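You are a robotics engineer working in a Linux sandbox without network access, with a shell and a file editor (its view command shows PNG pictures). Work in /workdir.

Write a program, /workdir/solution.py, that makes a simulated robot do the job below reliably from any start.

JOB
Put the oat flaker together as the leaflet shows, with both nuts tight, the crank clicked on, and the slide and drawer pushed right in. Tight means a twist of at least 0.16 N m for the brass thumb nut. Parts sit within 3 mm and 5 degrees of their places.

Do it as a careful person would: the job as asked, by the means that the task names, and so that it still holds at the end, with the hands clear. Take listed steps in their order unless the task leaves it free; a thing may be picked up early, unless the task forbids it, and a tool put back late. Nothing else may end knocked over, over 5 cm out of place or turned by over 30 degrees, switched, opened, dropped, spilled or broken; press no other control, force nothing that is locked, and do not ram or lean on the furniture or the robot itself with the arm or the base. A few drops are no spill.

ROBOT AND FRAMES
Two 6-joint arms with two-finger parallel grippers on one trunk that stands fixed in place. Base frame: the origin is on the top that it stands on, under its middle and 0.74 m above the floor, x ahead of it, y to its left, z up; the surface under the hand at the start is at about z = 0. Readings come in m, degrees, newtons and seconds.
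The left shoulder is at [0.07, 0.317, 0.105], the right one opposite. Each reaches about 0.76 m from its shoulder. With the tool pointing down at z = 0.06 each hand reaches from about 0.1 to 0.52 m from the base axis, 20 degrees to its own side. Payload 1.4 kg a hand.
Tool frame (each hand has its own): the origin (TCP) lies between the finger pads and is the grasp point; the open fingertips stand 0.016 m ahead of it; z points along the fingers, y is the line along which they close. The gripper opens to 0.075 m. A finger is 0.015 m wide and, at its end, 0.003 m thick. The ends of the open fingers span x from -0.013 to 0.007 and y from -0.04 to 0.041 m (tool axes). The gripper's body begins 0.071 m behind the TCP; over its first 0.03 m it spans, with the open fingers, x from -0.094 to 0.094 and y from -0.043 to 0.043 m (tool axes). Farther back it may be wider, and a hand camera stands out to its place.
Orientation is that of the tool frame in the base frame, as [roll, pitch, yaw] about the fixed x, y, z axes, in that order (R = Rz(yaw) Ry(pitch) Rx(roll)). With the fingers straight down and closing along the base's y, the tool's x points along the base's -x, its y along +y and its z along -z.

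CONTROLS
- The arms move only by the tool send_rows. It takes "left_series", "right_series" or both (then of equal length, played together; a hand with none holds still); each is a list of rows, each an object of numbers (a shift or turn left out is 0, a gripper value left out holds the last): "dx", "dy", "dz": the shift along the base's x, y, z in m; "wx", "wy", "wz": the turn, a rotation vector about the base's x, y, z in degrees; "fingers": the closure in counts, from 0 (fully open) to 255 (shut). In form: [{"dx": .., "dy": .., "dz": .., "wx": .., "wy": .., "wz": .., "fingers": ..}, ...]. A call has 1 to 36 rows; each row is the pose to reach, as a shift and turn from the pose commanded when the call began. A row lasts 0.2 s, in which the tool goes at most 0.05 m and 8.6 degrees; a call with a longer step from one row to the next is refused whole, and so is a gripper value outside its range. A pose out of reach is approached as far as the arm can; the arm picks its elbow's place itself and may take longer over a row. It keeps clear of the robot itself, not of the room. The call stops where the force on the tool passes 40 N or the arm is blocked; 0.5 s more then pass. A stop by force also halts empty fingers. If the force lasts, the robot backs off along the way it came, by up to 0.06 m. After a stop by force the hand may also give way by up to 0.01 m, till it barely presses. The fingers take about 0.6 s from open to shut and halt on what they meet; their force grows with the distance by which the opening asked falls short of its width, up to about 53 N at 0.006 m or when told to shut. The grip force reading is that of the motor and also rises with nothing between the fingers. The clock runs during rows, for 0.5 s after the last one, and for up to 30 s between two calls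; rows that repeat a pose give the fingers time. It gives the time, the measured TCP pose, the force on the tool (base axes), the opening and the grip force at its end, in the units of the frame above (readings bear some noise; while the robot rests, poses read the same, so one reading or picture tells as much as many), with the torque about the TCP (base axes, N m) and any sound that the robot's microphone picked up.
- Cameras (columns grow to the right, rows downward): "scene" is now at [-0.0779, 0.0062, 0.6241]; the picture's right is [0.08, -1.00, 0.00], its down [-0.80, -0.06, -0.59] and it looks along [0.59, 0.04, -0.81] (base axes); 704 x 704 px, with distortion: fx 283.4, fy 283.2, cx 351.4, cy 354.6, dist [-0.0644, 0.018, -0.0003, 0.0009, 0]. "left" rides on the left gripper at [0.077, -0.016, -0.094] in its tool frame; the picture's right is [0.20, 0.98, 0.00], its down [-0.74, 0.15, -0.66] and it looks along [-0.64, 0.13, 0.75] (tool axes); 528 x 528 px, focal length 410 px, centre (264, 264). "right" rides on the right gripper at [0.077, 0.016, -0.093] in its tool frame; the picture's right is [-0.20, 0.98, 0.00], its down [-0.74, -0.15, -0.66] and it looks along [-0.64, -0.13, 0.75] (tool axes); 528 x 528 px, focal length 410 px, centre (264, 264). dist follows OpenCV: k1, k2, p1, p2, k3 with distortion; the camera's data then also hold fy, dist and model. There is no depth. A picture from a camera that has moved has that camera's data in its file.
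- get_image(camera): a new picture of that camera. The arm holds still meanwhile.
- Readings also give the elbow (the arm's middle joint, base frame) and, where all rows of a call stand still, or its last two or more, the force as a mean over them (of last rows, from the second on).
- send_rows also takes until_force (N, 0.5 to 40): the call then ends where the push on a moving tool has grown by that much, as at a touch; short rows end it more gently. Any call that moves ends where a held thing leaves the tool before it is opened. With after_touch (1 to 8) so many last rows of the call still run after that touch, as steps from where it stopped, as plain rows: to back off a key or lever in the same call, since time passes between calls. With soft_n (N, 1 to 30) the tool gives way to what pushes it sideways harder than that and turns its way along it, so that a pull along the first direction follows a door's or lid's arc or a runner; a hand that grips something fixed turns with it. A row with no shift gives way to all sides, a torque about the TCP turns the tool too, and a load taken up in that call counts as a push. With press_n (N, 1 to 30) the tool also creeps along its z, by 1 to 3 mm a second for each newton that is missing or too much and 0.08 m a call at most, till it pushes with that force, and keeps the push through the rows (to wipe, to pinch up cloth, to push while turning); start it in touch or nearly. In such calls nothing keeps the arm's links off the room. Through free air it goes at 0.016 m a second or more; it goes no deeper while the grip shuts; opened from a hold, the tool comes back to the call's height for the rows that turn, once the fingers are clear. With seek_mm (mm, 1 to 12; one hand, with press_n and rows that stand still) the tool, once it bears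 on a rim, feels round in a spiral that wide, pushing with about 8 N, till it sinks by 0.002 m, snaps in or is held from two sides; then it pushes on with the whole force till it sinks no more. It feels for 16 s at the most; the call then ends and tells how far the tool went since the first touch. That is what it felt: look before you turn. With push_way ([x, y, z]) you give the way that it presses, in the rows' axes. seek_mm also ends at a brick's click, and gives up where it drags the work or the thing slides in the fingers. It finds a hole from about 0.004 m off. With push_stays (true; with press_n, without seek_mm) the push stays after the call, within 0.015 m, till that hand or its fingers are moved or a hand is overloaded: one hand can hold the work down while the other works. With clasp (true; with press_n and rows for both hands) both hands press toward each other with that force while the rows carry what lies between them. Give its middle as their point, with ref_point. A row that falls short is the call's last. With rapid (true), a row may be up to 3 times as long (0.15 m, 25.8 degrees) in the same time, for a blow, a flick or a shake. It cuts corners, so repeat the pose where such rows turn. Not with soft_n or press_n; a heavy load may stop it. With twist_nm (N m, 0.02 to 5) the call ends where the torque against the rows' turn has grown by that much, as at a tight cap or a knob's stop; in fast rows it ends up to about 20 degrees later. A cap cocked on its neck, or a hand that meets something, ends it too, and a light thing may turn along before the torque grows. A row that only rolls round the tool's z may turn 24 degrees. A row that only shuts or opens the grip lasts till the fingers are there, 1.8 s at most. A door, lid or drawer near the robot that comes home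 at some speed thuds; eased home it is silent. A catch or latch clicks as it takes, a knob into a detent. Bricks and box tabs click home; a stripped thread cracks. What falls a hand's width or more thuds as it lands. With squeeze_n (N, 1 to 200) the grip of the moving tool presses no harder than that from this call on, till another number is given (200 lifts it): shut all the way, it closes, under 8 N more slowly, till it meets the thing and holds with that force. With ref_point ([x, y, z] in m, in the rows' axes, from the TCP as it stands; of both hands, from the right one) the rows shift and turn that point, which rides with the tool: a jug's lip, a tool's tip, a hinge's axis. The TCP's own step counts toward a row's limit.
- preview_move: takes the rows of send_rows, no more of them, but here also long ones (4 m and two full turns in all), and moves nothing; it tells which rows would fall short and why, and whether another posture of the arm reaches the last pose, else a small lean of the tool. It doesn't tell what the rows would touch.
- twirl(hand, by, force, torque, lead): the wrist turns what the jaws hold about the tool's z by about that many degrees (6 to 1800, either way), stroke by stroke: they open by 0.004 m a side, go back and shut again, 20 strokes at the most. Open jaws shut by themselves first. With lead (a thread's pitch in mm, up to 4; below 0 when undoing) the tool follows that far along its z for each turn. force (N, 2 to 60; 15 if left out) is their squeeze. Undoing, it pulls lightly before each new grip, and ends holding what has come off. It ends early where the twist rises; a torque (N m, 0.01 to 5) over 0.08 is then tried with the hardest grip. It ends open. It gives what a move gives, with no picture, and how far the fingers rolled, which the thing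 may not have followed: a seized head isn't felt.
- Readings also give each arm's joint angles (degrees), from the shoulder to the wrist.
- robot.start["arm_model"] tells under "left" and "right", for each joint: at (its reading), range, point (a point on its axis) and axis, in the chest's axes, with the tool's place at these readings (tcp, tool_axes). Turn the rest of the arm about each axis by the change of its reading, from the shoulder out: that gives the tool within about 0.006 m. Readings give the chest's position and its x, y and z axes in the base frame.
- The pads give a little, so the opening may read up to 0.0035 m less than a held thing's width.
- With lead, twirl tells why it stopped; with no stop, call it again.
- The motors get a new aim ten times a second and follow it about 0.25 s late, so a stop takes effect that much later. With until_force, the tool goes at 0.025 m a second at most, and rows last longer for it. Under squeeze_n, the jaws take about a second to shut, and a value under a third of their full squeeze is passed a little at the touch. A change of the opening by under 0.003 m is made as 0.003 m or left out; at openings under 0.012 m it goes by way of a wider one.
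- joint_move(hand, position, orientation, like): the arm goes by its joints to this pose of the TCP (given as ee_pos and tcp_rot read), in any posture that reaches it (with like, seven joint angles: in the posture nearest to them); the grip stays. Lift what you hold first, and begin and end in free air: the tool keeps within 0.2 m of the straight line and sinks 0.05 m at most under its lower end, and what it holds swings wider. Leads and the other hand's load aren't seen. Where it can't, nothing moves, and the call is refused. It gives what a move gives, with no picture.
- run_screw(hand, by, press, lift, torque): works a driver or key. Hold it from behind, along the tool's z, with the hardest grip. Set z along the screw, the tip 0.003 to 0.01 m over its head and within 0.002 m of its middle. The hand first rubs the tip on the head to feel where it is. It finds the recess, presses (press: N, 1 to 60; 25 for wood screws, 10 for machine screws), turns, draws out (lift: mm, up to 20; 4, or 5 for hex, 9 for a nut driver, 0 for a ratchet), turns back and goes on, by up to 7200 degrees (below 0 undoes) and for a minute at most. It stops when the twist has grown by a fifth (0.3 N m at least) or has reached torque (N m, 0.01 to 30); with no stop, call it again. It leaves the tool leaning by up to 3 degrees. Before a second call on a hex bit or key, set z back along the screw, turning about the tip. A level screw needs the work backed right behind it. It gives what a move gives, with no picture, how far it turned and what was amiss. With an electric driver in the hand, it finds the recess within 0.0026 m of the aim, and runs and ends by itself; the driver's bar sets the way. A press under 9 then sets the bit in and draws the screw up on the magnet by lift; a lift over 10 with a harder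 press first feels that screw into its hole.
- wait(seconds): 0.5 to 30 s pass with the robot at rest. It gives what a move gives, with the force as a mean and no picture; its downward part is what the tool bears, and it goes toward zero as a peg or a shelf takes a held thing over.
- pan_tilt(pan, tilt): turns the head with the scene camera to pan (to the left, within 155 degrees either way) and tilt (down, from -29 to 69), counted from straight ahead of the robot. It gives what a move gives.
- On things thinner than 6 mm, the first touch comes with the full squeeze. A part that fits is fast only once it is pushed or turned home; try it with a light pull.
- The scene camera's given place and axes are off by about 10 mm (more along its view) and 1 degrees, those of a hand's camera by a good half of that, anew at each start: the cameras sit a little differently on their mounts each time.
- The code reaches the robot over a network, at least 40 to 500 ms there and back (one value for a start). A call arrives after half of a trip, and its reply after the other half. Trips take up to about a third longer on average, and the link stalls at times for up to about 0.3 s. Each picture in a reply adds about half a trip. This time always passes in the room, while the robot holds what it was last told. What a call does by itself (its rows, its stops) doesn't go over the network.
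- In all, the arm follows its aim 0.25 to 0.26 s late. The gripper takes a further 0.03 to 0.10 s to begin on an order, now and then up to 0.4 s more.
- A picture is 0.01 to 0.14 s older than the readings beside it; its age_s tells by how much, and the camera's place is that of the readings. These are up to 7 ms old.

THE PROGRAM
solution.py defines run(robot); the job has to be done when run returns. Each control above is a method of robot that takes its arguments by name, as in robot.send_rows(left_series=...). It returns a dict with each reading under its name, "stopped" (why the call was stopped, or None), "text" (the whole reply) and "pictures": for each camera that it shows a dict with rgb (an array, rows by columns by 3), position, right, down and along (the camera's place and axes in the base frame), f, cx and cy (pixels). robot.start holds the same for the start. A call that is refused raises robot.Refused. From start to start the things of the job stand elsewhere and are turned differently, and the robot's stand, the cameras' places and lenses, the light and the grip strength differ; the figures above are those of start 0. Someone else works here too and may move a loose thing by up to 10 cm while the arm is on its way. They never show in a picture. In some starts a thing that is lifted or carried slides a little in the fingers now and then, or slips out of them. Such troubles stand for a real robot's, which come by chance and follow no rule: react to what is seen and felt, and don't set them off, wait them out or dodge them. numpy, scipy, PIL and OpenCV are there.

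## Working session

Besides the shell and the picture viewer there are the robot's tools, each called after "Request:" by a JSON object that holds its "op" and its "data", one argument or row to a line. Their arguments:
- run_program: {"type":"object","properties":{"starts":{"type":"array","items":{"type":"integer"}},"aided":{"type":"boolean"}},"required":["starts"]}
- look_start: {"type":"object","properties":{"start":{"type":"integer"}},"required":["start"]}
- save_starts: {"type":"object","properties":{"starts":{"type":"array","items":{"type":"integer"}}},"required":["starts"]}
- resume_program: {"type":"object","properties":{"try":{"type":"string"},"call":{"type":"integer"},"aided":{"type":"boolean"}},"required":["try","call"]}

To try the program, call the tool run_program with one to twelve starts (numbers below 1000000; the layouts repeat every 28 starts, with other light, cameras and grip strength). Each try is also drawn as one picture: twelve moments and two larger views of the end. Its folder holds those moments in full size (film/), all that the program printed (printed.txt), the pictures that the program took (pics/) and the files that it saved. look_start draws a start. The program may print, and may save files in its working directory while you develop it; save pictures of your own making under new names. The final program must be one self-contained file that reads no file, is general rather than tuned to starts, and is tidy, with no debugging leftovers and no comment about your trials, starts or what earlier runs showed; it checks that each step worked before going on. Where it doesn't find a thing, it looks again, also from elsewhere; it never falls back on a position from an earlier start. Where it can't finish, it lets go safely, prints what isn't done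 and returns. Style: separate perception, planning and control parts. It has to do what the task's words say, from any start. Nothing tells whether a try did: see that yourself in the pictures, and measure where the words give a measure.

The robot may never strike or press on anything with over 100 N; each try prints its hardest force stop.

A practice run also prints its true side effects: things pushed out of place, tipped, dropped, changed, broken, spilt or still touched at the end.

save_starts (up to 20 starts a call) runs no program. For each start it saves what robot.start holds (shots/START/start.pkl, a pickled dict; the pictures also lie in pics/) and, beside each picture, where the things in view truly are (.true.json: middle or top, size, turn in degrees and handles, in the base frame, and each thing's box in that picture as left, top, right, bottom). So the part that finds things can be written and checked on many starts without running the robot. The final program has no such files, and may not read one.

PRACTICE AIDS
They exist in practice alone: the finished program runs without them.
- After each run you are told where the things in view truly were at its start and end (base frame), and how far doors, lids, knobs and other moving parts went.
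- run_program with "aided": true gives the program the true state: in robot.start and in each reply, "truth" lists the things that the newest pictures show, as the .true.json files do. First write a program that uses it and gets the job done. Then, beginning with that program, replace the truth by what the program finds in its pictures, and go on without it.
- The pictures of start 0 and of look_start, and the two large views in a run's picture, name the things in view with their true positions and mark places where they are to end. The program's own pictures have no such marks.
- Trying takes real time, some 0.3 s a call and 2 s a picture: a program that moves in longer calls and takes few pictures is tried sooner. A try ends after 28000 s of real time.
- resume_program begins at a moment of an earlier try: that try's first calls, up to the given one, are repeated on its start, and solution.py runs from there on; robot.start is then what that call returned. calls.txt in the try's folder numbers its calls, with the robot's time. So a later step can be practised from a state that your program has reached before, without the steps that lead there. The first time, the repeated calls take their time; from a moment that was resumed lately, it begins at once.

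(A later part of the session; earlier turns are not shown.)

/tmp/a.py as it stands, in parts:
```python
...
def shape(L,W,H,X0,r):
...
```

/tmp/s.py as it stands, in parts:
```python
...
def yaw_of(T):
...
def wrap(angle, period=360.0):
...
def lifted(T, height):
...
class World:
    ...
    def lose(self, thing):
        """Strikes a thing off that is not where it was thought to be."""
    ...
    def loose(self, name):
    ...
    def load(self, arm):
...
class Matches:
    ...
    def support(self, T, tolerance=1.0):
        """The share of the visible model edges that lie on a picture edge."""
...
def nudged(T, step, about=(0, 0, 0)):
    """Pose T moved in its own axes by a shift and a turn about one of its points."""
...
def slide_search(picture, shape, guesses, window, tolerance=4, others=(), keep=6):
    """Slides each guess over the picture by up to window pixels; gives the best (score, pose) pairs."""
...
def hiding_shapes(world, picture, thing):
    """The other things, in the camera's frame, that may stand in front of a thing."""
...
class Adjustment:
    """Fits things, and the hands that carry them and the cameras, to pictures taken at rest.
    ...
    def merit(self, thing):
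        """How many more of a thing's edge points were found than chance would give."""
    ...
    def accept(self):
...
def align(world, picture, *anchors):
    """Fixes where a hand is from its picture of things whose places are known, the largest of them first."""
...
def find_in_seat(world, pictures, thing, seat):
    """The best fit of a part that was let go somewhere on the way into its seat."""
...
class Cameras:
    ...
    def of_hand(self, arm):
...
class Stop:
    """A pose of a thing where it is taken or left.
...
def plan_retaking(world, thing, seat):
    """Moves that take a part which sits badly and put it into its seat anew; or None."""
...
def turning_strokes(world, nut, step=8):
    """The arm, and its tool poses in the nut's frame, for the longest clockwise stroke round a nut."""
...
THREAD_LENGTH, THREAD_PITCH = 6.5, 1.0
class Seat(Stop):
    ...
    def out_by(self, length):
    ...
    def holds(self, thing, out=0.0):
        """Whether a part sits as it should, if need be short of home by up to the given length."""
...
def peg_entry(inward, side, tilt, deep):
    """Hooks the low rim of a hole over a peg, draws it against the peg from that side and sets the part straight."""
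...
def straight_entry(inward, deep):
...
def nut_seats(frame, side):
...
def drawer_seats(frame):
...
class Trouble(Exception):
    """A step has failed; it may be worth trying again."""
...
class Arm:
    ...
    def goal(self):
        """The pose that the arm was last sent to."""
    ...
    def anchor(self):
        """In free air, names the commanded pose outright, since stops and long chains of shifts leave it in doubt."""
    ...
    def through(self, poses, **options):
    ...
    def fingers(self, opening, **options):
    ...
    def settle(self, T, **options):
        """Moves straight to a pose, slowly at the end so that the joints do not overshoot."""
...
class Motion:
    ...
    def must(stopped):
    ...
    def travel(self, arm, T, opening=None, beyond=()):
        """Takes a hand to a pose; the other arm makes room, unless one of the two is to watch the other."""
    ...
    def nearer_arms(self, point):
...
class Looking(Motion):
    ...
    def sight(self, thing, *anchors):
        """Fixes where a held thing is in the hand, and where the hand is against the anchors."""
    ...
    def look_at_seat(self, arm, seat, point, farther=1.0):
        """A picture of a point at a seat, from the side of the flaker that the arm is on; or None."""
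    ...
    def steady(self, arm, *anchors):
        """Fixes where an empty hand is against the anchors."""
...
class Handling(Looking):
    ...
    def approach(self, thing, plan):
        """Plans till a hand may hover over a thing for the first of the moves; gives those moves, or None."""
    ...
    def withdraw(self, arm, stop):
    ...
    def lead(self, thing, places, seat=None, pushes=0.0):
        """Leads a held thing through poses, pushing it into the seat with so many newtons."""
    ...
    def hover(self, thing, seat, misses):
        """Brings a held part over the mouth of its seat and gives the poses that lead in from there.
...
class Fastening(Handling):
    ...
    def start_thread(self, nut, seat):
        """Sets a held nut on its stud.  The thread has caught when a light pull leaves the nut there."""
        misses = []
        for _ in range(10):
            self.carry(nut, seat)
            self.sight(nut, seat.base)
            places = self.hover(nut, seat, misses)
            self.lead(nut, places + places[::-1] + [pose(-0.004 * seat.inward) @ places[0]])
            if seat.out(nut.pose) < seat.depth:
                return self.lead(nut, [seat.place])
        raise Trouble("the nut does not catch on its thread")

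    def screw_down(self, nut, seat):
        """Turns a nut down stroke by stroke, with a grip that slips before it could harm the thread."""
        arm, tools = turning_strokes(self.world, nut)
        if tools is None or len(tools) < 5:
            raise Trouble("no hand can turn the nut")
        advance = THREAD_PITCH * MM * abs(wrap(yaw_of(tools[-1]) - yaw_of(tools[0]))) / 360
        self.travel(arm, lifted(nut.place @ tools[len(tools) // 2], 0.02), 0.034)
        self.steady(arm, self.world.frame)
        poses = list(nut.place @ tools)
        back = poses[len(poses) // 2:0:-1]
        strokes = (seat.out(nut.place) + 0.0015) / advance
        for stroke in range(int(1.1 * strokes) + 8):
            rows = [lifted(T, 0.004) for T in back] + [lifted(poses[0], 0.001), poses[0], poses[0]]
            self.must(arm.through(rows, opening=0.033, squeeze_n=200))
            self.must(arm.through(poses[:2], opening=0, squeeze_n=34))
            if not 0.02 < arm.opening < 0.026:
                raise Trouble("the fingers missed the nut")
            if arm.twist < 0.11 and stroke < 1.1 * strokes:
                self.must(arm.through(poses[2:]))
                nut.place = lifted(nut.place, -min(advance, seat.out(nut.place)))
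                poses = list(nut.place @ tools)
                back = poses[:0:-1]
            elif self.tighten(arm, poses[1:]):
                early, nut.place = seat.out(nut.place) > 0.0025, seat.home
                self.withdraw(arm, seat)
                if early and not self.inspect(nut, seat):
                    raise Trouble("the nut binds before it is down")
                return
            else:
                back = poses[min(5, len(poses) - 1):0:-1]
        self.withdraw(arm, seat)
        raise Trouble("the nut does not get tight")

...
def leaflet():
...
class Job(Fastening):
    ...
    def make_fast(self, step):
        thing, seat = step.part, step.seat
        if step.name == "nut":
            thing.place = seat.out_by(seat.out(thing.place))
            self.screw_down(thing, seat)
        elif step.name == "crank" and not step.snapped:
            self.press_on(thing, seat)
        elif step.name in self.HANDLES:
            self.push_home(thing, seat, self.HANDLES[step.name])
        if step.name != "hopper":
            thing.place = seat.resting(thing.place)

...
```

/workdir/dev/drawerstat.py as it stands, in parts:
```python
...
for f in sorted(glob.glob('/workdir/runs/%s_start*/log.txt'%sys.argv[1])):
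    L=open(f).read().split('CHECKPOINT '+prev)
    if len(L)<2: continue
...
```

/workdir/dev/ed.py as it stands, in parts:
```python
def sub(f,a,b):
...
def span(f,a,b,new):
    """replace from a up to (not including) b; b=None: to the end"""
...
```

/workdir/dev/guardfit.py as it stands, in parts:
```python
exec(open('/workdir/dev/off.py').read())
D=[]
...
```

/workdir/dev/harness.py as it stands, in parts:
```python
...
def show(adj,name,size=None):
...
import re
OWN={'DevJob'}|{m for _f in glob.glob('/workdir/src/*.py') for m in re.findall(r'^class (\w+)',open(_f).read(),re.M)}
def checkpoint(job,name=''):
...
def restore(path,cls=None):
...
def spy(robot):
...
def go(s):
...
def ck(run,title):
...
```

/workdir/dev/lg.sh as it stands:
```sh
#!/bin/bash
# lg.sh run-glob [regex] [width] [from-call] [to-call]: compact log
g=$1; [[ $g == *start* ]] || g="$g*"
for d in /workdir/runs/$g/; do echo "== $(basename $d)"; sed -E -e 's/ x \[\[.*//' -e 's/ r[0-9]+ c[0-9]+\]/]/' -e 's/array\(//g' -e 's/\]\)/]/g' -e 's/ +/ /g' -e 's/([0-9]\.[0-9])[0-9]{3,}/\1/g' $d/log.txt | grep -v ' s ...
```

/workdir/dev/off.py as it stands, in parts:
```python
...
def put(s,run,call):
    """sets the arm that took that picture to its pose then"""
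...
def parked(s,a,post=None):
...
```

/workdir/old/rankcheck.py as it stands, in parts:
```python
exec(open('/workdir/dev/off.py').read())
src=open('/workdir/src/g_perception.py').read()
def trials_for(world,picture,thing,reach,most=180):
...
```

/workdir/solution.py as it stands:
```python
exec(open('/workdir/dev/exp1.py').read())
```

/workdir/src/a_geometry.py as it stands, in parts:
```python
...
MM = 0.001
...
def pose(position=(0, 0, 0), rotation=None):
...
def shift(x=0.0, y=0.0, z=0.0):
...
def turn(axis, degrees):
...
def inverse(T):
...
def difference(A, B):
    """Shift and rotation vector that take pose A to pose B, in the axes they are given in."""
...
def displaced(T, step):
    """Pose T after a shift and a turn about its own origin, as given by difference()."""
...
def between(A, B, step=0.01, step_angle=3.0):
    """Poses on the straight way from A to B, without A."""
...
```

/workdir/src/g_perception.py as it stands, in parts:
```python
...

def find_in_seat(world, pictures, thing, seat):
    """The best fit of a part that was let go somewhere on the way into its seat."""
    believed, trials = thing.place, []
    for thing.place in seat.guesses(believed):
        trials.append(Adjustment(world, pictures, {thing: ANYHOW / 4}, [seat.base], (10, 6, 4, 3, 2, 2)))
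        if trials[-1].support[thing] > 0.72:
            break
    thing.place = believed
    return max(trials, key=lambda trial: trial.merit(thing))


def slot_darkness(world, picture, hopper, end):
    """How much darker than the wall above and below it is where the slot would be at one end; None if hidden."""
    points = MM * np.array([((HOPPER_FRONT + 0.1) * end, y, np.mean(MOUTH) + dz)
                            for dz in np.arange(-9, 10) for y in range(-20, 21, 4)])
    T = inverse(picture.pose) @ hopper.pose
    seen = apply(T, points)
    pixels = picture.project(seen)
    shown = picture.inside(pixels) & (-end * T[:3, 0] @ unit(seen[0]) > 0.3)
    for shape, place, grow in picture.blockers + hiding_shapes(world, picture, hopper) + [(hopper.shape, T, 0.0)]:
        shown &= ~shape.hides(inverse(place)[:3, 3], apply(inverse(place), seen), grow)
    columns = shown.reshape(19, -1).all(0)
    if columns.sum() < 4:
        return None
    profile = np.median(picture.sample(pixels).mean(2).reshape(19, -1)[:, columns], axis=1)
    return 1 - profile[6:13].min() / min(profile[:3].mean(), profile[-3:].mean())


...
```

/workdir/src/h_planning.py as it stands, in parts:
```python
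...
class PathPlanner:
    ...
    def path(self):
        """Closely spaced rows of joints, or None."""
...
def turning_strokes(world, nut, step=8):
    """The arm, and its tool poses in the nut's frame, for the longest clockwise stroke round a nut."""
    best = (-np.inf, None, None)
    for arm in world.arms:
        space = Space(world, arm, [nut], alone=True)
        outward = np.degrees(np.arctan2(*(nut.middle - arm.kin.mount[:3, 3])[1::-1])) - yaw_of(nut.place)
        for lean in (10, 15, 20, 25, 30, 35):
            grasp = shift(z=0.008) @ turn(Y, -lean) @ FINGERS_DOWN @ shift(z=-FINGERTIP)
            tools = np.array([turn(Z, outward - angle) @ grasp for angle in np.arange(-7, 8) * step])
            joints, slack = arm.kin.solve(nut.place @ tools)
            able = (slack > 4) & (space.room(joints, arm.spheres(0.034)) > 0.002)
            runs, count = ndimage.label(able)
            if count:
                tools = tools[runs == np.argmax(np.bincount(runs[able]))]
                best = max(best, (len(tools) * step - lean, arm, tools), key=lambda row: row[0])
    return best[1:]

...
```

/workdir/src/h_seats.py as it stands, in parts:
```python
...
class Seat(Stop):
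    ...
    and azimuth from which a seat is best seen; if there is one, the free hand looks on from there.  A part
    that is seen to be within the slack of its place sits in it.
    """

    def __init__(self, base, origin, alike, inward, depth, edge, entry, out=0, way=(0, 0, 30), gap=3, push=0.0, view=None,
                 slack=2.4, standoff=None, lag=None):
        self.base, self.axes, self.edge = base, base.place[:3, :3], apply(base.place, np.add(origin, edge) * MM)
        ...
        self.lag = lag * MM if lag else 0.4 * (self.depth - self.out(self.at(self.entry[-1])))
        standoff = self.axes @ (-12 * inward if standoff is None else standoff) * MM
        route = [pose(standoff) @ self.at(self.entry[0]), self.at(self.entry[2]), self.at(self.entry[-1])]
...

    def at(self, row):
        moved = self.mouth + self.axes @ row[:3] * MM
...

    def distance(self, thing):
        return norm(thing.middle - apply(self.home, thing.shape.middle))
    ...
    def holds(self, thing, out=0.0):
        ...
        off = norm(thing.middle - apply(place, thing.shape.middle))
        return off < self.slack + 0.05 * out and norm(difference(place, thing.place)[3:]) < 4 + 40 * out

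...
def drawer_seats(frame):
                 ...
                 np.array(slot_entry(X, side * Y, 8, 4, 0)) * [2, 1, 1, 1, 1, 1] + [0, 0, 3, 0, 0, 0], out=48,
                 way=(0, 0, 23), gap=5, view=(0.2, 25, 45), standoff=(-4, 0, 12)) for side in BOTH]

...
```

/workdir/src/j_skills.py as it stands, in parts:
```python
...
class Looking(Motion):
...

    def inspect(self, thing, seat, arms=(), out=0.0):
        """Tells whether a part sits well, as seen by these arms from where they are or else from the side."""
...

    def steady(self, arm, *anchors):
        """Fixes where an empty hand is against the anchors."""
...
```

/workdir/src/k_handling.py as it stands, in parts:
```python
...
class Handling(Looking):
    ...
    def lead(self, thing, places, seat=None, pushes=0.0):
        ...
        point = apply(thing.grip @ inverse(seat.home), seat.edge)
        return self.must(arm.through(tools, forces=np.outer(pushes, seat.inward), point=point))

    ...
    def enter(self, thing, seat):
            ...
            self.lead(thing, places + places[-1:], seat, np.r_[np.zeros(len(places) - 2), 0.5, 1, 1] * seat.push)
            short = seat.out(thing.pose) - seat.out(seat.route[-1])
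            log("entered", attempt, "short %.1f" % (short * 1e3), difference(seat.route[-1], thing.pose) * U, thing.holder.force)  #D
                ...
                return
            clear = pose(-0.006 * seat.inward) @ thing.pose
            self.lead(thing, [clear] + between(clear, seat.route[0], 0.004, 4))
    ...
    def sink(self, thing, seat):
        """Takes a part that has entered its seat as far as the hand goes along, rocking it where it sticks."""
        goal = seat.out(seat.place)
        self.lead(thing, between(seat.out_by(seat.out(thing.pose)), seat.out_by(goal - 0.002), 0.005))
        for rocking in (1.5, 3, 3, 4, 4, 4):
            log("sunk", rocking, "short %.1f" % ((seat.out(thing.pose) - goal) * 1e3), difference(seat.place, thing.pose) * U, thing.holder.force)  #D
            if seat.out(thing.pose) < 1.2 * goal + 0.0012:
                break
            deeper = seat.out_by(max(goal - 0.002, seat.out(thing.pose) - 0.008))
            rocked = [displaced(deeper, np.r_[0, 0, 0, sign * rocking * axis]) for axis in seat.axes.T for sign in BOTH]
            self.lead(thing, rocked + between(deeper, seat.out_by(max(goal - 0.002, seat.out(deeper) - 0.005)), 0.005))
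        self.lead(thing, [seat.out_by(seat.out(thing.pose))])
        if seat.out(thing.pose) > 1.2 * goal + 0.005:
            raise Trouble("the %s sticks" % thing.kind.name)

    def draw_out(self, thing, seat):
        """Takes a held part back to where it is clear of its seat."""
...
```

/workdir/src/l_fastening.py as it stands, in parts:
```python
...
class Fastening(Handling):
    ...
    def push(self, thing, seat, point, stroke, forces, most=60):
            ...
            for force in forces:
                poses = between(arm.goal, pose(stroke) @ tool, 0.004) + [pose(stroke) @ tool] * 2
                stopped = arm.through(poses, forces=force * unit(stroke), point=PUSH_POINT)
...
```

```bash
cd /workdir && cat dev/ed.py dev/off.py; grep -n -A34 'def slide_search' src/f_vision.py; sed -n 170,235p src/e_world.py; grep -n -A10 'def drawer_shape' src/c_parts.py
```

```text
def sub(f,a,b):
    f='/workdir/src/'+[x for x in __import__('os').listdir('/workdir/src') if x.startswith(f)][0]
    s=open(f).read(); assert s.count(a)==1,(f,a,s.count(a)); open(f,'w').write(s.replace(a,b))
def span(f,a,b,new):
    """replace from a up to (not including) b; b=None: to the end"""
    f='/workdir/src/'+[x for x in __import__('os').listdir('/workdir/src') if x.startswith(f)][0]
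    s=open(f).read(); assert s.count(a)==1,(f,a,s.count(a)); i=s.index(a); j=len(s) if b is None else s.index(b,i+1); open(f,'w').write(s[:i]+new+s[j:])
"""exec this for offline work with checkpoints: s=load('037_start24',111)"""
import os; os.chdir('/tmp')
exec(open('/workdir/dev/harness.py').read())
class _R:
    Refused=KeyError
    def __init__(s,n): s.start=pickle.load(open(f'/workdir/shots/{n%28}/start.pkl','rb'))
def load(run,n):
    spy(_R(int(run.split('start')[1]))); return restore(f'/workdir/runs/{run}/ck{n:04d}.pkl')
def listing(s):
    for t in s.world.things:
        if t.kind.name!='obstacle': print(t.kind.name,(t.middle*1e3).round(),round(yaw_of(t.place)),'F'*t.fitted,end='; ')
    print()
def pic(run,name):
    d=json.load(open(f'/workdir/runs/{run}/pics/{name}.json')); d['rgb']=cv2.imread(f'/workdir/runs/{run}/pics/{name}.png')[...,::-1].copy(); return Picture(d)
def names(run,cam='scene'): return [os.path.basename(f)[:-4] for f in sorted(glob.glob(f'/workdir/runs/{run}/pics/*{cam}.png'),key=lambda f:int(os.path.basename(f).split('_')[0]))]
def fresh(run):
    """a job with parked arms and the first overview picture"""
    spy(_R(int(run.split('start')[1]))); s=DevJob(SPY)
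    for a,g in zip(s.arms,(1,-1)): a.aim=np.array(BEHIND,float)*[g,1,1,1,1,1]; a.read_pose=a.nominal.tool_pose(a.aim)
    return s,s.cameras._with_hands(pic(run,names(run)[1]))
def name_at(run,call):
    """the picture that the last get_image up to this call took"""
    k=sum('get_image' in l and int(l.split()[0])<=call for l in open(f'/workdir/runs/{run}/calls.txt'))
    return [os.path.basename(f)[:-4] for f in sorted(glob.glob(f'/workdir/runs/{run}/pics/*.png'),key=lambda f:int(os.path.basename(f).split('_')[0]))][k+2]
def put(s,run,call):
    """sets the arm that took that picture to its pose then"""
    nm=name_at(run,call); a=s.left if 'left' in nm else s.right; p=pic(run,nm)
    a.read_pose=p.pose@inverse(a.nominal_camera); a.aim=a.joints; a.correction=np.zeros(6); p.arm=a; p.pose=a.pose@a.camera; return a,s.cameras._with_hands(p)
def parked(s,a,post=None):
    a.aim=np.array(post or ASIDE,float)*[1 if a is s.left else -1,1,1,1,1,1]; a.read_pose=a.nominal.tool_pose(a.aim); a.correction=np.zeros(6)
def nearest(s,a,rows,opening=None):
    S=s.carried_spheres(a,opening); T,links=a.kin.chain(rows); P=np.concatenate([placed_points(T,S),link_points(links)],1); R=np.r_[S[:,3],LINK_RADII]
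    for i,p in enumerate(P):
        out=[(((t.distance(p)-R)[:len(S)].min()),t.kind.name,(t.distance(p)-R)[:len(S)].argmin()) for t in s.world.things if t.holder is not a]+[((p[:,2]-R)[:len(S)].min(),'table',(p[:,2]-R)[:len(S)].argmin())]
        d,n,k=min(out); dl,nl=min(((t.distance(p[len(S)+2:])-LINK_RADII[2:]).min(),t.kind.name) for t in s.world.things if t.holder is not a)
        print(i+1,rows[i].round(),'%.0f'%(d*1e3),n,(S[k]*1e3).round(),'link %.0f'%(dl*1e3),nl)
205:def slide_search(picture, shape, guesses, window, tolerance=4, others=(), keep=6):
206-    """Slides each guess over the picture by up to window pixels; gives the best (score, pose) pairs."""
207-    cells = int(window // 2)
208-    maps = np.pad(picture.direction_maps(tolerance), ((0, 0), (cells, cells), (cells, cells)))
209-    patches = np.lib.stride_tricks.sliding_window_view(maps, (2 * cells + 1,) * 2, axis=(1, 2))
210-    found, eyes, views = [], [], []
211-    for T in guesses:
212-        eye = unit(inverse(T)[:3, 3] - shape.middle)
213-        known = np.argmax(np.array(eyes) @ eye) if eyes else None
214-        if known is None or eyes[known] @ eye < 0.995:
215-            index = visible_edges(picture, shape, T, others)
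216-            known = len(eyes)
217-            eyes.append(eye)
218-            views.append(index[::len(index) // 160 + 1])
219-        index = views[known]
220-        pixels, normals, stretch = edge_lines(picture, shape, T, index)
221-        share = shape.weights[index] * np.minimum(stretch, 1)
222-        inside = picture.inside(pixels)
223-        if inside.sum() < 8:
224-            continue
225-        cell = np.round(pixels[inside] / 2).astype(int)
226-        direction = np.round(np.arctan2(normals[inside, 1], normals[inside, 0]) * 12 / np.pi).astype(int) % 12
227-        score = np.tensordot(share[inside].astype(np.float32), patches[direction, cell[:, 1], cell[:, 0]], 1)
228-        row, column = np.unravel_index(np.argmax(score), score.shape)
229-        middle = apply(T, shape.middle)
230-        moved = picture.rays(picture.project(middle) + 2 * (np.array([column, row]) - cells))
231-        found.append((score[row, column] / (share.sum() + 4), turn(np.cross(unit(middle), unit(moved)), 57.3) @ T))
232-    return sorted(found, key=lambda pair: -pair[0])[:keep]
        return apply(self.pose, self.shape.corners)[:, 2].max()

    def distance(self, points):
        return self.shape.distance(apply(inverse(self.pose), points))


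def obstacle(place, xs, ys, zs):
    return Thing(Kind("obstacle", Shape([block(xs, ys, zs, 0)])), place)


class World:
    """The frame, the other things and the two arms."""

    def __init__(self, arms):
        self.arms, self.frame = arms, None
        self.forget()

    def forget(self):
        """Strikes off everything but the robot's own trunk, mast and plates, and the frame if that has been found."""
        self.table, self.lost = None, []
        self.things = [obstacle(np.eye(4), (-50, 50), (-50, 50), (0, 50)),
                       obstacle(np.eye(4), (-110, 25), (-25, 25), (0, 700))]
        self.things += [obstacle(arm.nominal.mount, (-38, 38), (-102, 102), (0, 2)) for arm in self.arms]
        self.things += [self.frame] if self.frame else []

    def add(self, name, place):
        self.things.append(Thing(KINDS[name], place))
        return self.things[-1]

    def lose(self, thing):
        """Strikes a thing off that is not where it was thought to be."""
        self.lost.append(thing)
        self.things.remove(thing)

    def unpack(self, stand):
        """Counts a stand and the parts on it as separate things from now on."""
        self.things.remove(stand)
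        for name, T in STANDS[stand.kind.name]:
            self.add(name, stand.place @ T)

    def missing(self, kind):
        return len(self.named(kind.name)) < kind.count

    def taken(self, point, but):
        """Whether a point lies in some other thing."""
        return any(norm(point - thing.middle) < 0.012 or thing.distance(point[None])[0] < 0.002
                   for thing in self.things if thing is not but)

    def named(self, name):
        return [thing for thing in self.things if thing.kind.name == name]

    def is_loose(self, thing):
        return thing.kind.name in KINDS and thing is not self.frame and not thing.fitted and not thing.holder

    def loose(self, name):
        return [thing for thing in self.named(name) if not thing.fitted]

    def movable(self):
        """The loose parts that may be put elsewhere for a while."""
        return [thing for name in WEIGHTS if name not in STOOD for thing in self.loose(name)]

    def other(self, arm):
        return self.arms[1] if arm is self.arms[0] else self.arms[0]

    def load(self, arm):
        return next((thing for thing in self.things if thing.holder is arm), None)
78:def drawer_shape():
79-    solids = [block((0, 90.2), (-38.2, 38.2), (0, 3.5)), block((-7.85, 0), (-45.9, 45.9), (0, 56.5))]
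80-    solids += [block((0, 90.2), (38.2 * side, 33.5 * side), (3.5, 51.2)) for side in BOTH]
81-    solids += [block(xs, (-33.5, 33.5), (3.5, 51.2)) for xs in ((0, 3.7), (85.5, 90.2))]
82-    return Shape(solids + [rod(0, (0, 29.8), 5.5, (-7.85, -18.7), 0.5, 18), knob(0, (0, 29.8), 11, -18.7, -30.1)])
83-
84-
85-def lid_shape():
86-    return Shape([block((-61.2, 61.2), (-61.2, 61.2), (0, 7.8)), block((-53.2, 53.2), (-53.2, 53.2), (-6, 0), 0.3),
87-                  rod(2, (0, 0), 6.1, (7.8, 25.5), 0.5, 18), knob(2, (0, 0), 12.9, 25.5, 32.7)])
88-
```

```bash
cd /workdir && python3 - <<'E'
import sys; sys.path.insert(0,'dev')
from ed import *
# --- seats: glide
sub('h_seats','''    that is seen to be within the slack of its place sits in it.
''','''    that is seen to be within the slack of its place sits in it.  The glide is a shift and turn that keep the
    part from dragging on its way in.
''')
sub('h_seats','slack=2.4, standoff=None, lag=None):','slack=2.4, standoff=None, lag=None, glide=(0, 0, 0, 0, 0, 0)):')
sub('h_seats','''        standoff = self.axes @ (-12''','''        self.glide = np.r_[self.axes @ glide[:3] * MM, self.axes @ glide[3:]]
        standoff = self.axes @ (-12''')
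sub('h_seats','''    def at(self, row):''','''    def gliding(self, length):
        return displaced(self.out_by(length), self.glide)

    def at(self, row):''')
sub('h_seats','< 4 + 40 * out','< 4 + 150 * out')
sub('h_seats','''standoff=(-4, 0, 12)) for side in BOTH]''','''standoff=(-4, 0, 12), glide=(0, 0, 1.5, 0, -2, 0))
            for side in BOTH]''')
# --- handling
span('k_handling','            short = seat.out(thing.pose) - seat.out(seat.route[-1])','            clear = pose(-0.006','''            log("entered", attempt, "short %.1f" % (seat.behind(thing) * 1e3), difference(seat.route[-1], thing.pose) * U, thing.holder.force)  #D
            if seat.lag <= seat.behind(thing) < 1.8 * seat.lag:
                self.lead(thing, seat.rocked(places[-1], 2) + places[-1:], seat, seat.push)
                log("rocked", "short %.1f" % (seat.behind(thing) * 1e3))  #D
            if seat.behind(thing) < seat.lag:
                return
''')
sub('h_seats','''    def distance(self, thing):''','''    def behind(self, thing):
        """How far a part stays behind the end of the entry."""
        return self.out(thing.pose) - self.out(self.route[-1])

    def rocked(self, place, angle):
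        return [displaced(place, np.r_[0, 0, 0, sign * angle * axis]) for axis in self.axes.T for sign in BOTH]

    def distance(self, thing):''')
span('k_handling','        goal = seat.out(seat.place)','    def draw_out','''        goal = seat.out(seat.place)
        self.lead(thing, between(seat.gliding(seat.out(thing.pose)), seat.gliding(goal - 0.002), 0.005))
        for rocking in (1.5, 3, 3, 4, 4, 4):
            log("sunk", rocking, "short %.1f" % ((seat.out(thing.pose) - goal) * 1e3), difference(seat.place, thing.pose) * U, thing.holder.force)  #D
            if seat.out(thing.pose) < 1.1 * goal + 0.0012:
                break
            deeper, deepest = (seat.gliding(max(goal - 0.002, seat.out(thing.pose) - more)) for more in (0.008, 0.013))
            self.lead(thing, seat.rocked(deeper, rocking) + between(deeper, deepest, 0.005))
        reached = seat.out(thing.pose)
        self.lead(thing, [seat.out_by(reached)])
        if reached > 1.2 * goal + 0.005:
            raise Trouble("the %s sticks" % thing.kind.name)

''')
sub('k_handling','''forces=np.outer(pushes, seat.inward), point=point''','''forces=np.outer(pushes, seat.inward), point=point''')
# --- perception
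span('g_perception','def find_in_seat','def slot_darkness','''def find_in_seat(world, pictures, thing, seat):
    """The best fit of a part that was let go somewhere on the way into its seat, and may have tipped there."""
    believed, picture, trials = thing.place, pictures[-1], []
    for thing.place in seat.guesses(believed):
        trials.append(Adjustment(world, pictures, {thing: ANYHOW / 4}, [seat.base], (10, 6, 4, 3, 2, 2)))
        if trials[-1].support[thing] > 0.72:
            break
    thing.place = believed
    if max(trial.support[thing] for trial in trials) < 0.5:
        steps = np.random.default_rng(0).normal(0, ANYHOW, (200, 6))
        guesses = [nudged(inverse(picture.pose) @ believed, step, thing.shape.middle) for step in steps]
        for _, T in slide_search(picture, thing.shape, guesses, 30, 6, hiding_shapes(world, picture, thing)):
            thing.place = picture.pose @ T
            trial = Adjustment(world, pictures, {thing: ANYHOW}, [seat.base], (10, 6, 4, 3, 2, 2))
            log("wide", "%.2f/%d" % (trial.support[thing], trial.count[thing]), difference(seat.home, trial.poses[thing]) * U)  #D
            trials += [trial] if trial.support[thing] > 0.6 and trial.count[thing] > 80 else []
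        thing.place = believed
    return max(trials, key=lambda trial: trial.merit(thing))


''')
# --- inspect
span('j_skills','    def inspect(','    def steady','''    def examine(self, thing, seat, arms=(), out=0.0):
        """Whether a part sits well, as seen by these arms from where they are or else from the side; None if unseen."""
        def views():
            if arms:
                yield [self.cameras.of_hand(arm) for arm in arms]
            self.watcher = None
            for arm in self.nearer_arms(thing.middle):
                yield list(filter(None, [self.look_at_seat(arm, seat, thing.middle)]))

        sits = None
        for pictures in filter(None, views()):
            found = find_in_seat(self.world, pictures, thing, seat)
            show(found, "inspect")  #D
            if found.support[thing] > 0.5 and found.count[thing] > 25 and found.support[seat.base] > 0.3:
                found.accept()
                log("error", thing.kind.name, difference(seat.home, thing.place) * U)  #D
                sits = seat.holds(thing, out)
                if sits:
                    break
        return sits

    def inspect(self, thing, seat, arms=(), out=0.0):
        """Tells whether a part sits well; one that is not to be seen at its seat is struck off."""
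        sits = self.examine(thing, seat, arms, out)
        if sits is None:
            self.world.lose(thing)
            raise Trouble("the %s is not in its place" % thing.kind.name)
        return sits

''')
sub('h_planning','grasp = shift(z=0.008) @ turn(Y, -lean)','grasp = shift(z=0.01) @ turn(Y, -lean)')
sub('l_fast','between(arm.goal, pose(stroke) @ tool, 0.004)','between(arm.goal, pose(stroke) @ tool, 0.002)')
E
sed -n 22,62p src/l_fastening.py | head -5; grep -n "def nudged" -A6 src/*.py; grep -n 'def between' -A8 src/a_geometry.py
```

```text
        raise Trouble("the nut does not catch on its thread")

    def screw_down(self, nut, seat):
        """Turns a nut down stroke by stroke, with a grip that slips before it could harm the thread."""
        arm, tools = turning_strokes(self.world, nut)
src/f_vision.py:200:def nudged(T, step, about=(0, 0, 0)):
src/f_vision.py-201-    """Pose T moved in its own axes by a shift and a turn about one of its points."""
src/f_vision.py-202-    return T @ shift(*(np.asarray(about) + step[:3])) @ turn(step[3:6], 1.0) @ shift(*(-np.asarray(about)))
src/f_vision.py-203-
src/f_vision.py-204-
src/f_vision.py-205-def slide_search(picture, shape, guesses, window, tolerance=4, others=(), keep=6):
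src/f_vision.py-206-    """Slides each guess over the picture by up to window pixels; gives the best (score, pose) pairs."""
87:def between(A, B, step=0.01, step_angle=3.0):
88-    """Poses on the straight way from A to B, without A."""
89-    d = difference(A, B)
90-    n = max(1, int(np.ceil(max(norm(d[:3]) / step, norm(d[3:]) / step_angle))))
91-    return [displaced(A, d * i / n) for i in range(1, n + 1)]
92-
93-
94-FINGERS_DOWN = turn(Y, 180)
```

```bash
cd /workdir && python3 - <<'E'
import sys; sys.path.insert(0,'dev')
from ed import *
span('l_fast','            self.lead(nut, places + places[::-1]','        raise Trouble("the nut does not catch','''            self.lead(nut, places + places[::-1] + between(places[0], pose(-0.009 * seat.inward) @ places[0], 0.003))
            log("pulled", len(misses) - 1, difference(seat.place, nut.pose) * U, nut.holder.force)  #D
            if seat.out(nut.pose) < seat.depth + 0.002:
                return self.lead(nut, between(nut.holder.goal @ nut.grip, seat.place, 0.004))
''')
span('l_fast','    def screw_down','        poses = list(nut.place @ tools)\n        back = poses[len','''    def reach_over(self, nut):
        """Brings an open hand over a nut; gives its arm, and its poses for a stroke in the nut's frame."""
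        arm, tools = turning_strokes(self.world, nut)
        if tools is None or len(tools) < 5:
            raise Trouble("no hand can turn the nut")
        log("strokes", arm.side, len(tools), tools[0][2, 2])  #D
        self.travel(arm, lifted(nut.place @ tools[len(tools) // 2], 0.02), 0.034)
        self.steady(arm, self.world.frame)
        return arm, tools

    def clamp_down(self, nut, seat, clamp, clamp_seat):
        """Screws a nut tight and sees that the clamp under it has stayed straight."""
        for limit in (2.2, 3, 4):
            self.examine(clamp, clamp_seat, [self.screw_down(nut, seat)])
            turned, clamp.place = abs(wrap(yaw_of(clamp.place) - yaw_of(clamp_seat.home))), clamp_seat.home
            if turned < limit:
                return
            log("SQUARING", turned)  #D
            self.slacken(nut, seat)
            self.square(clamp, clamp_seat)
        raise Trouble("the clamp turns with its nut")

    def slacken(self, nut, seat):
        arm, tools = self.reach_over(nut)
        poses = list(nut.place @ tools[len(tools) // 2::-1])
        self.must(arm.settle(poses[0]) or arm.fingers(0, squeeze_n=200) or arm.through(poses))
        self.withdraw(arm, seat)

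    def square(self, clamp, seat):
        """Pinches a clamp straight on its stud."""
        moves = self.approach(clamp, lambda: plan_retaking(self.world, clamp, Stop(seat.home, seat.way, seat.gap)))
        if moves:
            arm = moves[0].arm
            self.steady(arm, seat.base)
            self.must(arm.settle(seat.home @ clamp.kind.grasps[moves[0].grasp]) or arm.fingers(0, squeeze_n=50))
            self.withdraw(arm, seat)

    def screw_down(self, nut, seat):
        """Turns a nut down stroke by stroke, with a grip that slips before it could harm the thread; gives the arm."""
        arm, tools = self.reach_over(nut)
        advance = THREAD_PITCH * MM * abs(wrap(yaw_of(tools[-1]) - yaw_of(tools[0]))) / 360
''')
sub('l_fast','''                    raise Trouble("the nut binds before it is down")
                return
''','''                    raise Trouble("the nut binds before it is down")
                return arm
''')
sub('m_job','''            self.screw_down(thing, seat)
''','''            below = next(each for each in self.steps if each.name == "clamp" and each.details == step.details)
            self.clamp_down(thing, seat, below.part, below.seat)
''')
E
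python3 dev/build.py /tmp/s.py
cat > /tmp/t1.py <<'E'
exec(open('/workdir/dev/off.py').read())
import harness_dummy if False else None
E
cat > /tmp/t1.py <<'E'
exec(open('/workdir/dev/off.py').read())
def cks(run,title): return int([l for l in open(f'/workdir/runs/{run}/log.txt') if 'CHECKPOINT '+title in l][0][1:].split()[0])
def log(*a): print(*a)
for run,title,name,calls,out in (('063_start118','slide','drawer',(890,897),.055),('063_start113','slide','drawer',(829,835),.057),('063_start108','right clamp','nut',(427,432,437),.0065)):
    for call in calls:
        s=load(run,cks(run,title)); th=s.world.loose(name)[0]
        seat=(drawer_seats(s.world.frame) if name=='drawer' else nut_seats(s.world.frame,1))[0]
        th.place=seat.out_by(out); th.fitted=True
        for a in s.arms: parked(s,a)
        a,p=put(s,run,call); align(s.world,p,seat.base)
        t=time.time(); f=find_in_seat(s.world,[p],th,seat); f.accept()
        print('==',run,call,'%.2f/%d'%(f.support[th],f.count[th]),difference(seat.home,th.place)*U,seat.holds(th,seat.play),'%.1fs'%(time.time()-t))
E
python3 /tmp/t1.py
```

```text
undefined set()
unused defs set()
unused globals set()
set-only attrs set()
unused local resting {'_place'}
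lines 3097 long []
wide 0.63/392 [-53.92  -0.39  -6.61  -0.88 -10.12  -3.05]
wide 0.64/397 [-53.19  -3.54  -6.56   0.57 -10.61   2.3 ]
wide 0.60/392 [-56.22   0.76  -5.59  -2.18  -9.06  -2.2 ]
wide 0.55/373 [-50.56  -4.62  -7.92  -2.99 -10.38  -4.39]
wide 0.76/391 [-53.35  -2.24  -6.53  -0.11 -10.54   0.08]
wide 0.60/386 [-55.53   0.66  -4.51   0.14  -8.43  -2.77]
== 063_start118 890 0.76/391 [-53.35  -2.24  -6.53  -0.11 -10.54   0.08] True 1.5s
wide 0.55/396 [-60.23  -3.92  -3.07  -3.03  -9.01   1.72]
wide 0.47/432 [-57.68   2.54  -5.84  -0.98  -7.51  -0.95]
wide 0.72/443 [-55.71   0.33  -5.23   0.24 -10.59  -0.41]
wide 0.47/404 [-56.94  -1.57  -3.94  -0.1   -6.55   5.16]
wide 0.35/374 [-58.02  -0.77  -3.16  -2.04  -4.53   2.38]
wide 0.46/374 [-53.7   -1.15  -3.62  -2.54  -8.26   4.18]
== 063_start118 897 0.72/443 [-55.71   0.33  -5.23   0.24 -10.59  -0.41] True 1.5s
wide 0.63/349 [-56.23  -5.99  -8.58  -1.56  -8.26  -3.94]
wide 0.45/395 [-61.18   1.34  -5.11   0.08  -8.33  -1.15]
wide 0.45/382 [-60.2   -0.02  -2.5   -1.61  -5.66  -5.87]
wide 0.43/372 [-54.54  -1.7   -7.56  -2.48 -10.82  -6.  ]
wide 0.43/398 [-60.26  -2.03  -6.02   2.02  -8.91   2.97]
wide 0.54/336 [-49.98  -6.65  -7.66  -1.81  -7.4   -4.84]
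== 063_start113 829 0.63/349 [-56.23  -5.99  -8.58  -1.56  -8.26  -3.94] False 1.4s
wide 0.69/393 [-57.45   2.23  -6.28   0.12  -9.88  -1.58]
wide 0.67/392 [-57.28   2.14  -6.41  -0.13  -9.81  -1.76]
wide 0.43/396 [-65.66  -5.42  -2.11  -2.23  -7.62   1.06]
wide 0.53/388 [-59.28  -0.    -4.51  -0.85  -8.46  -2.37]
wide 0.68/397 [-57.34   1.43  -6.54  -0.67  -9.87  -2.  ]
wide 0.42/378 [-54.66   4.1   -4.44  -1.34  -7.36  -4.14]
== 063_start113 835 0.69/393 [-57.45   2.23  -6.28   0.12  -9.88  -1.58] False 1.4s
  fit align frame 0.59/67 x [[0.1, 0.6, 0.0, -0.2, 0.1, 0.4]]
wide 0.39/132 [-1.36 -0.25  1.55 -1.14 14.86  1.18]
wide 0.36/138 [ 2.02 -0.16  4.27 -0.89  2.29  7.56]
wide 0.33/129 [-4.9   0.01  0.55 -4.32 -5.03  2.58]
wide 0.39/135 [-1.16 -0.4   1.28 -0.83 12.61  8.73]
wide 0.37/134 [-0.69 -0.02 10.99 -4.76  8.82  1.51]
wide 0.37/140 [ 3.24 -0.5   3.73 -1.15  2.2  -7.1 ]
== 063_start108 427 0.38/121 [ 0.43 -0.24 -0.44 -0.97 -0.37 -0.01] True 0.8s
wide 0.44/114 [-11.12  -5.81  15.84  -6.93  14.28  -6.65]
wide 0.47/115 [-12.74  -5.76  17.61 -13.27   3.99  -9.31]
wide 0.44/119 [ -8.38 -10.73  13.2  -12.4    8.62   3.  ]
wide 0.47/108 [ -6.4  -15.87  11.18 -10.95 -17.94  -6.95]
wide 0.45/109 [-10.86 -13.35  14.13 -18.2   -6.4    0.98]
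wide 0.46/111 [ -4.34 -16.5    9.84 -14.78  -1.14  -3.96]
== 063_start108 432 0.34/135 [-0.58 -0.88  6.74 -0.27 -0.38 -0.03] True 0.9s
wide 0.56/112 [ 11.37 -12.99  -2.4  -31.65  -1.4   -0.96]
wide 0.46/123 [-20.77   0.14  -0.5    0.66 -11.78  -1.17]
wide 0.44/135 [  8.51 -17.62  -3.89   0.84  -0.85  -5.05]
wide 0.46/128 [-21.38  -1.11   0.2    0.29 -11.06   1.35]
wide 0.47/127 [-21.69  -1.24   0.23   0.1  -10.35   4.63]
wide 0.51/110 [-19.84   5.09  -3.19   1.99 -10.61  -0.83]
== 063_start108 437 0.21/109 [-0.2  -0.06 -0.3   0.49  0.24  0.01] True 0.8s
```

```bash
cd /workdir && python3 - <<'E'
import sys; sys.path.insert(0,'dev')
from ed import *
sub('h_seats','self.slack + 0.05 * out','self.slack + 0.08 * out')
E
cat > dev/exp1.py <<'E'
exec(open('/workdir/dev/harness.py').read())
import copy
class T(DevJob):
    until='crank'
    def start_thread(s,nut,seat):
        Job.start_thread(s,nut,seat)
        for h in (4,9,12,9):
            s.lead(nut,between(seat.place,seat.out_by(seat.depth+h*MM),0.003)); log('  extra pull',h,difference(seat.place,nut.pose)*U,nut.holder.force)
            s.lead(nut,between(nut.holder.goal@nut.grip,seat.place,0.004))
    def clamp_down(s,nut,seat,clamp,cs):
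        c=copy.copy(cs); c.home=cs.home@turn(Z,-4.5); s.square(clamp,c); log('turned on purpose')
        Job.clamp_down(s,nut,seat,clamp,cs)
def run(robot):
    spy(robot); s=restore(ck('063','right clamp'),T); new=leaflet()
    go(s)
E
grep -h 'CHECKPOINT right clamp' runs/063_start108/log.txt runs/063_start107/log.txt; grep -h 'CHECKPOINT \(hopper\|slide\)' runs/063_start11[038]/log.txt
```

```text
[391 522s r657 c54] CHECKPOINT right clamp
[390 543s r708 c63] CHECKPOINT right clamp
[783 1223s r1452 c89] CHECKPOINT hopper
[1012 1558s r1896 c120] CHECKPOINT slide
[668 1344s r1493 c71] CHECKPOINT hopper
[765 1528s r1669 c88] CHECKPOINT slide
[786 1308s r1514 c109] CHECKPOINT hopper
[853 1406s r1612 c119] CHECKPOINT slide
```

Request:
{"op": "resume_program", "data": {
  "try": "063_start108",
  "call": 391
}}

```text
start 108: the program ran to its end; ended at 1024 s after 353 calls; force stops 0; side effects: none; picture: runs/064_start108/film.png
truly, at the start (base frame, m): bronze bush middle [0.147, 0.086, 0.011], turned 61.0 degrees; bronze bush middle [0.176, 0.234, 0.011], turned -120.0 degrees; bronze bush middle [0.207, -0.001, 0.011], turned 134.0 degrees; bronze bush middle [0.496, 0.136, 0.011], turned -130.0 degrees; long roller middle [0.391, 0.359, 0.024], turned -163.0 degrees; short roller middle [0.449, 0.383, 0.024], turned 17.0 degrees; clear guard middle [0.166, 0.454, 0.035], turned -98.0 degrees; clear guard middle [0.214, 0.447, 0.035], turned -98.0 degrees; bearing clamp middle [0.308, 0.55, 0.012], turned -88.0 degrees; oat hopper middle [0.625, 0.095, 0.056], turned 168.0 degrees; feed slide middle [0.423, -0.182, 0.009], turned -14.0 degrees; hopper lid middle [0.639, -0.176, 0.02], turned -29.0 degrees; flake drawer middle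 [0.36, -0.321, 0.029], turned -60.0 degrees; brass thumb nut middle [0.221, 0.103, 0.008], turned -40.0 degrees; brass thumb nut middle [0.234, -0.157, 0.008], turned -100.0 degrees; flaker crank middle [0.364, -0.067, 0.01], turned 0.0 degrees
truly, at the end (base frame, m): bronze bush middle [0.334, 0.151, 0.119], turned 89.0 degrees; bronze bush middle [0.335, 0.049, 0.119], turned -90.0 degrees; bronze bush middle [0.365, 0.049, 0.119], turned -90.0 degrees; bronze bush middle [0.365, 0.151, 0.119], turned -91.0 degrees; long roller middle [0.335, 0.095, 0.118], turned 0.0 degrees; short roller middle [0.365, 0.1, 0.118], turned 0.0 degrees; clear guard middle [0.312, 0.1, 0.108], turned 90.0 degrees; bearing clamp middle [0.349, 0.049, 0.136], turned 90.0 degrees; clear guard middle [0.388, 0.1, 0.108], turned -90.0 degrees; bearing clamp middle [0.35, 0.151, 0.136], turned -89.0 degrees; oat hopper middle [0.625, 0.095, 0.056], turned 168.0 degrees; feed slide middle [0.423, -0.182, 0.009], turned -14.0 degrees; hopper lid middle [0.639, -0.176, 0.02], turned -29.0 degrees; flake drawer middle [0.36, -0.321, 0.029], turned -60.0 degrees; brass thumb nut middle [0.35, 0.151, 0.156], turned -27.0 degrees; brass thumb nut middle [0.234, -0.157, 0.008], turned -100.0 degrees
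Gave up: Can't pickle <class '<run_path>.T'>: import of module '<run_path>' failed.
Not done: right nut, crank, hopper, slide, drawer, lid.
```

```bash
cd /workdir && d=$(basename $(ls -d runs/* | tail -1)); N=60 dev/lg.sh $d 'pull|error|SQUAR|purpose|TROUB|tight [TF]|strokes|moves clamp|Error|leant' 140; grep ' stroke ' runs/$d/log.txt | awk '{print $6,$7}' | tr '\n' ';'
```

```text
== 064_start108
[410 544s] pulled 0 [-0.51 0.89 11.25 0.06 0.32 -0.04] [-2.2 1.6 -2.5]
[417 551s] pulled 1 [ 0.49 -0.31 9.51 0.26 0.36 0.15] [-0.9 0.9 -1.6]
[423 556s] pulled 2 [-0.23 -0.16 10.9 -0. 0.49 -0.18] [-2.8 0.3 -2.8]
[429 562s] pulled 3 [-1.8 0.81 11.48 0.15 0.23 0.33] [-3.5 1.1 -4.4]
[436 569s] pulled 4 [-1.81 0.86 11.84 0.2 0.13 -0.05] [-3. 1.8 -3.9]
[442 574s] pulled 5 [-0.3 -0.05 9.77 0. 0.53 -0.14] [-2.3 -0.5 -2.8]
[448 580s] pulled 6 [-1.36 2.76 12.29 0. -0.07 -0.09] [ 0.6 1.2 -0.7]
[455 587s] pulled 7 [ 3.09 0.19 12.02 -0.27 -0.16 -0.01] [-1.7 1.1 -2.3]
[461 592s] pulled 8 [-0.38 -1.04 8.95 0.11 0.6 -0.14] [-2.5 0.4 -2.2]
[467 598s] pulled 9 [-3.2 0.57 11.93 0.08 0.17 -0.13] [-1.2 0.6 -1.7]
[468 599s] TROUBLE left nut the nut does not catch on its thread
[475 606s] pulled 0 [-0.84 -0.32 10.98 0.13 0.42 0.23] [-1.1 1.2 -2.8]
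[481 612s] pulled 1 [-0.05 0.73 11.48 0.22 0.33 -0.16] [-2.1 1.2 -2.2]
[487 618s] pulled 2 [-0.14 -0.05 10.4 0.02 0.62 0.13] [-0.7 -0.3 -2.7]
[494 624s] pulled 3 [-0.3 0.03 9.15 0.12 0.67 0.03] [-1.5 1.5 -3. ]
[500 630s] pulled 4 [-0.7 -0.7 9.51 0.13 0.3 0.02] [-1.2 0.9 -2.8]
[506 636s] pulled 5 [-2.03 0.45 10.85 0.1 0.55 -0.15] [-1.1 1.2 -2.8]
[513 642s] pulled 6 [-0.91 -0.37 10.92 0. 0.13 -0.11] [-1.8 1.7 -2.6]
[519 648s] pulled 7 [ 1.6 4.2 11.5 0.06 -0.05 -0.15] [-3.2 2.1 -3.2]
[525 654s] pulled 8 [-0.4 0.08 10.36 0.46 0.42 0.09] [-1.6 0.4 -2.1]
[532 660s] pulled 9 [-0.33 3.27 12.49 0.1 -0.04 0.1 ] [-3.3 2.5 -3. ]
[533 661s] TROUBLE left nut the nut does not catch on its thread
[539 668s] pulled 0 [-0.96 0.31 10.56 -0.04 0.41 -0.09] [-2.7 0.6 -2. ]
[545 674s] pulled 1 [-0.46 -1.03 9.41 0.25 0.34 0.06] [-2.2 1.5 -4.3]
[552 680s] pulled 2 [-1.1 -0.32 10.55 0.03 0.16 0.05] [ 0.6 -0.6 0. ]
[558 686s] pulled 3 [ 0.58 -0.69 11.59 0.21 0.16 -0.16] [-2. 1.2 -1.9]
[564 692s] pulled 4 [-0.84 0.25 12.1 -0.22 0.12 0.07] [-2.2 0.2 -2.2]
[571 699s] pulled 5 [ 2.68 -1.06 10.42 0.25 0.16 0.09] [ 0.4 -0.2 -1. ]
[577 704s] pulled 6 [ 2.55 -1.38 10.45 -0.16 0.04 -0.41] [-0.7 -0.3 -2.3]
[583 710s] pulled 7 [-2.71 0.94 11.04 -0.09 0.07 -0.02] [-1.9 1. -3. ]
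[590 716s] pulled 8 [ 1.02 -0.52 0.94 0.37 0.88 -0.05] [ -0.8 0.1 -10.9]
[592 719s] extra pull 4 [ 1.08 -0.74 0.66 0.19 0.3 -0.03] [-0.1 1.2 -7.2]
[594 722s] extra pull 9 [ 1.04 -0.13 1.04 0.54 1.23 0.13] [ -0.7 -0.1 -10. ]
[596 725s] extra pull 12 [ 0.52 -0.55 1.06 0.89 1.72 0.07] [ -2.4 -0.3 -11.9]
[598 728s] extra pull 9 [ 1.07 -0.3 1.06 0.62 1.18 0.17] [-0.7 -0.7 -8.8]
[602 732s] error nut [ 0.68 -0.45 6.77 -0.3 -1.05 -0.17]
[602 732s] moves clamp [350.53 166.72 135.25] [('left', 64, [ 0.34, -0.01, -0.94], [350.53, 166.73])]
[610 740s] turned on purpose
[610 740s] strokes left 15 -0.9
[687 941s] tight False
[690 943s] error clamp [ 0.03 0.12 0.93 1.01 2.58 -4.44]
[695 950s] error clamp [ 0.54 -0.76 0.1 0.25 0.24 -4.98]
[700 961s] error clamp [ 0.11 0.23 0.83 0.2 0.55 -4.8 ]
[700 961s] SQUARING 4.7
[700 961s] strokes left 15 -0.9
[711 980s] moves clamp [350.53 166.72 135.25] [('left', 56, [ 0.64, 0.03, -0.77], [350.53, 166.73])]
[719 989s] strokes left 15 -0.9
[738 1017s] tight False
[741 1019s] error clamp [ 0.61 -0.1 0.22 0.09 0.66 0.86]
_pickle.PicklingError: Can't pickle <class '<run_path>.T'>: import of module '<run_path>' failed
0.10 22.9;0.05 22.599999999999998;0.09 22.599999999999998;0.03 22.2;0.05 22.599999999999998;0.05 22.599999999999998;0.07 22.599999999999998;0.03 22.599999999999998;0.05 22.2;0.05 22.599999999999998;0.07 22.599999999999998;0.00 22.599999999999998;0.06 22.599999999999998;0.03 22.2;0.04 22.2;0.05 22.599999999999998;0.05 22.599999999999998;0.05 22.599999999999998;0.03 22.2;0.02 22.599999999999998;0.16 22.9;0.05 22.599999999999998;0.12 22.9;
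```

```bash
cd /workdir && sed -i "s/^OWN={'DevJob'}/OWN={'DevJob','T'}/" dev/harness.py && cat > dev/exp1.py <<'E'
exec(open('/workdir/dev/harness.py').read())
class T(DevJob):
    def start_thread(s,nut,seat):
        arm=nut.holder; misses=[]
        circle=[np.r_[r*np.cos(a),r*np.sin(a),-d,0,0,0] for r,d,a in zip(np.r_[0,np.linspace(1,3.5,12),2,0],np.r_[3,np.linspace(3.5,5,12),6,7],np.radians(np.arange(15)*60))]
        ways={'straight':straight_entry(-Z,7),'peg':peg_entry(-Z,-X,10,7),'spiral':straight_entry(-Z,7)[:2]+circle}
        for k in range(30):
            name=list(ways)[k%3]; seat.entry=np.array(ways[name],float)
            s.lead(nut,between(arm.goal@nut.grip,lifted(seat.at(seat.entry[0]),.008),0.004)); arm.anchor()
            s.sight(nut,seat.base); misses=misses[-3:]
            places=s.hover(nut,seat,misses)
            s.lead(nut,places+places[-1:]); deep=difference(seat.place,nut.pose)*U; f=arm.force
            s.lead(nut,between(places[-1],seat.out_by(seat.depth+0.009),0.003)); up=difference(seat.place,nut.pose)*U
            log('TRIAL',name,'deep',deep.round(1),f,'up %.1f'%up[2],'CAUGHT' if up[2]<5.5 else '')
            for ang in (15,30,45):
                if seat.out(nut.pose)>seat.depth+0.002: break
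                s.lead(nut,between(arm.goal@nut.grip,seat.out_by(seat.depth+0.004)@turn(Z,ang),0.003)+[seat.out_by(seat.depth+0.009)@turn(Z,ang)]); log('  undo',ang,difference(seat.place,nut.pose)*U)
            if seat.out(nut.pose)<seat.depth+0.002: break
        raise KeyboardInterrupt
def run(robot):
    spy(robot); s=restore(ck('063','right clamp'),T)
    go(s)
E
```

```text
(no output)
```

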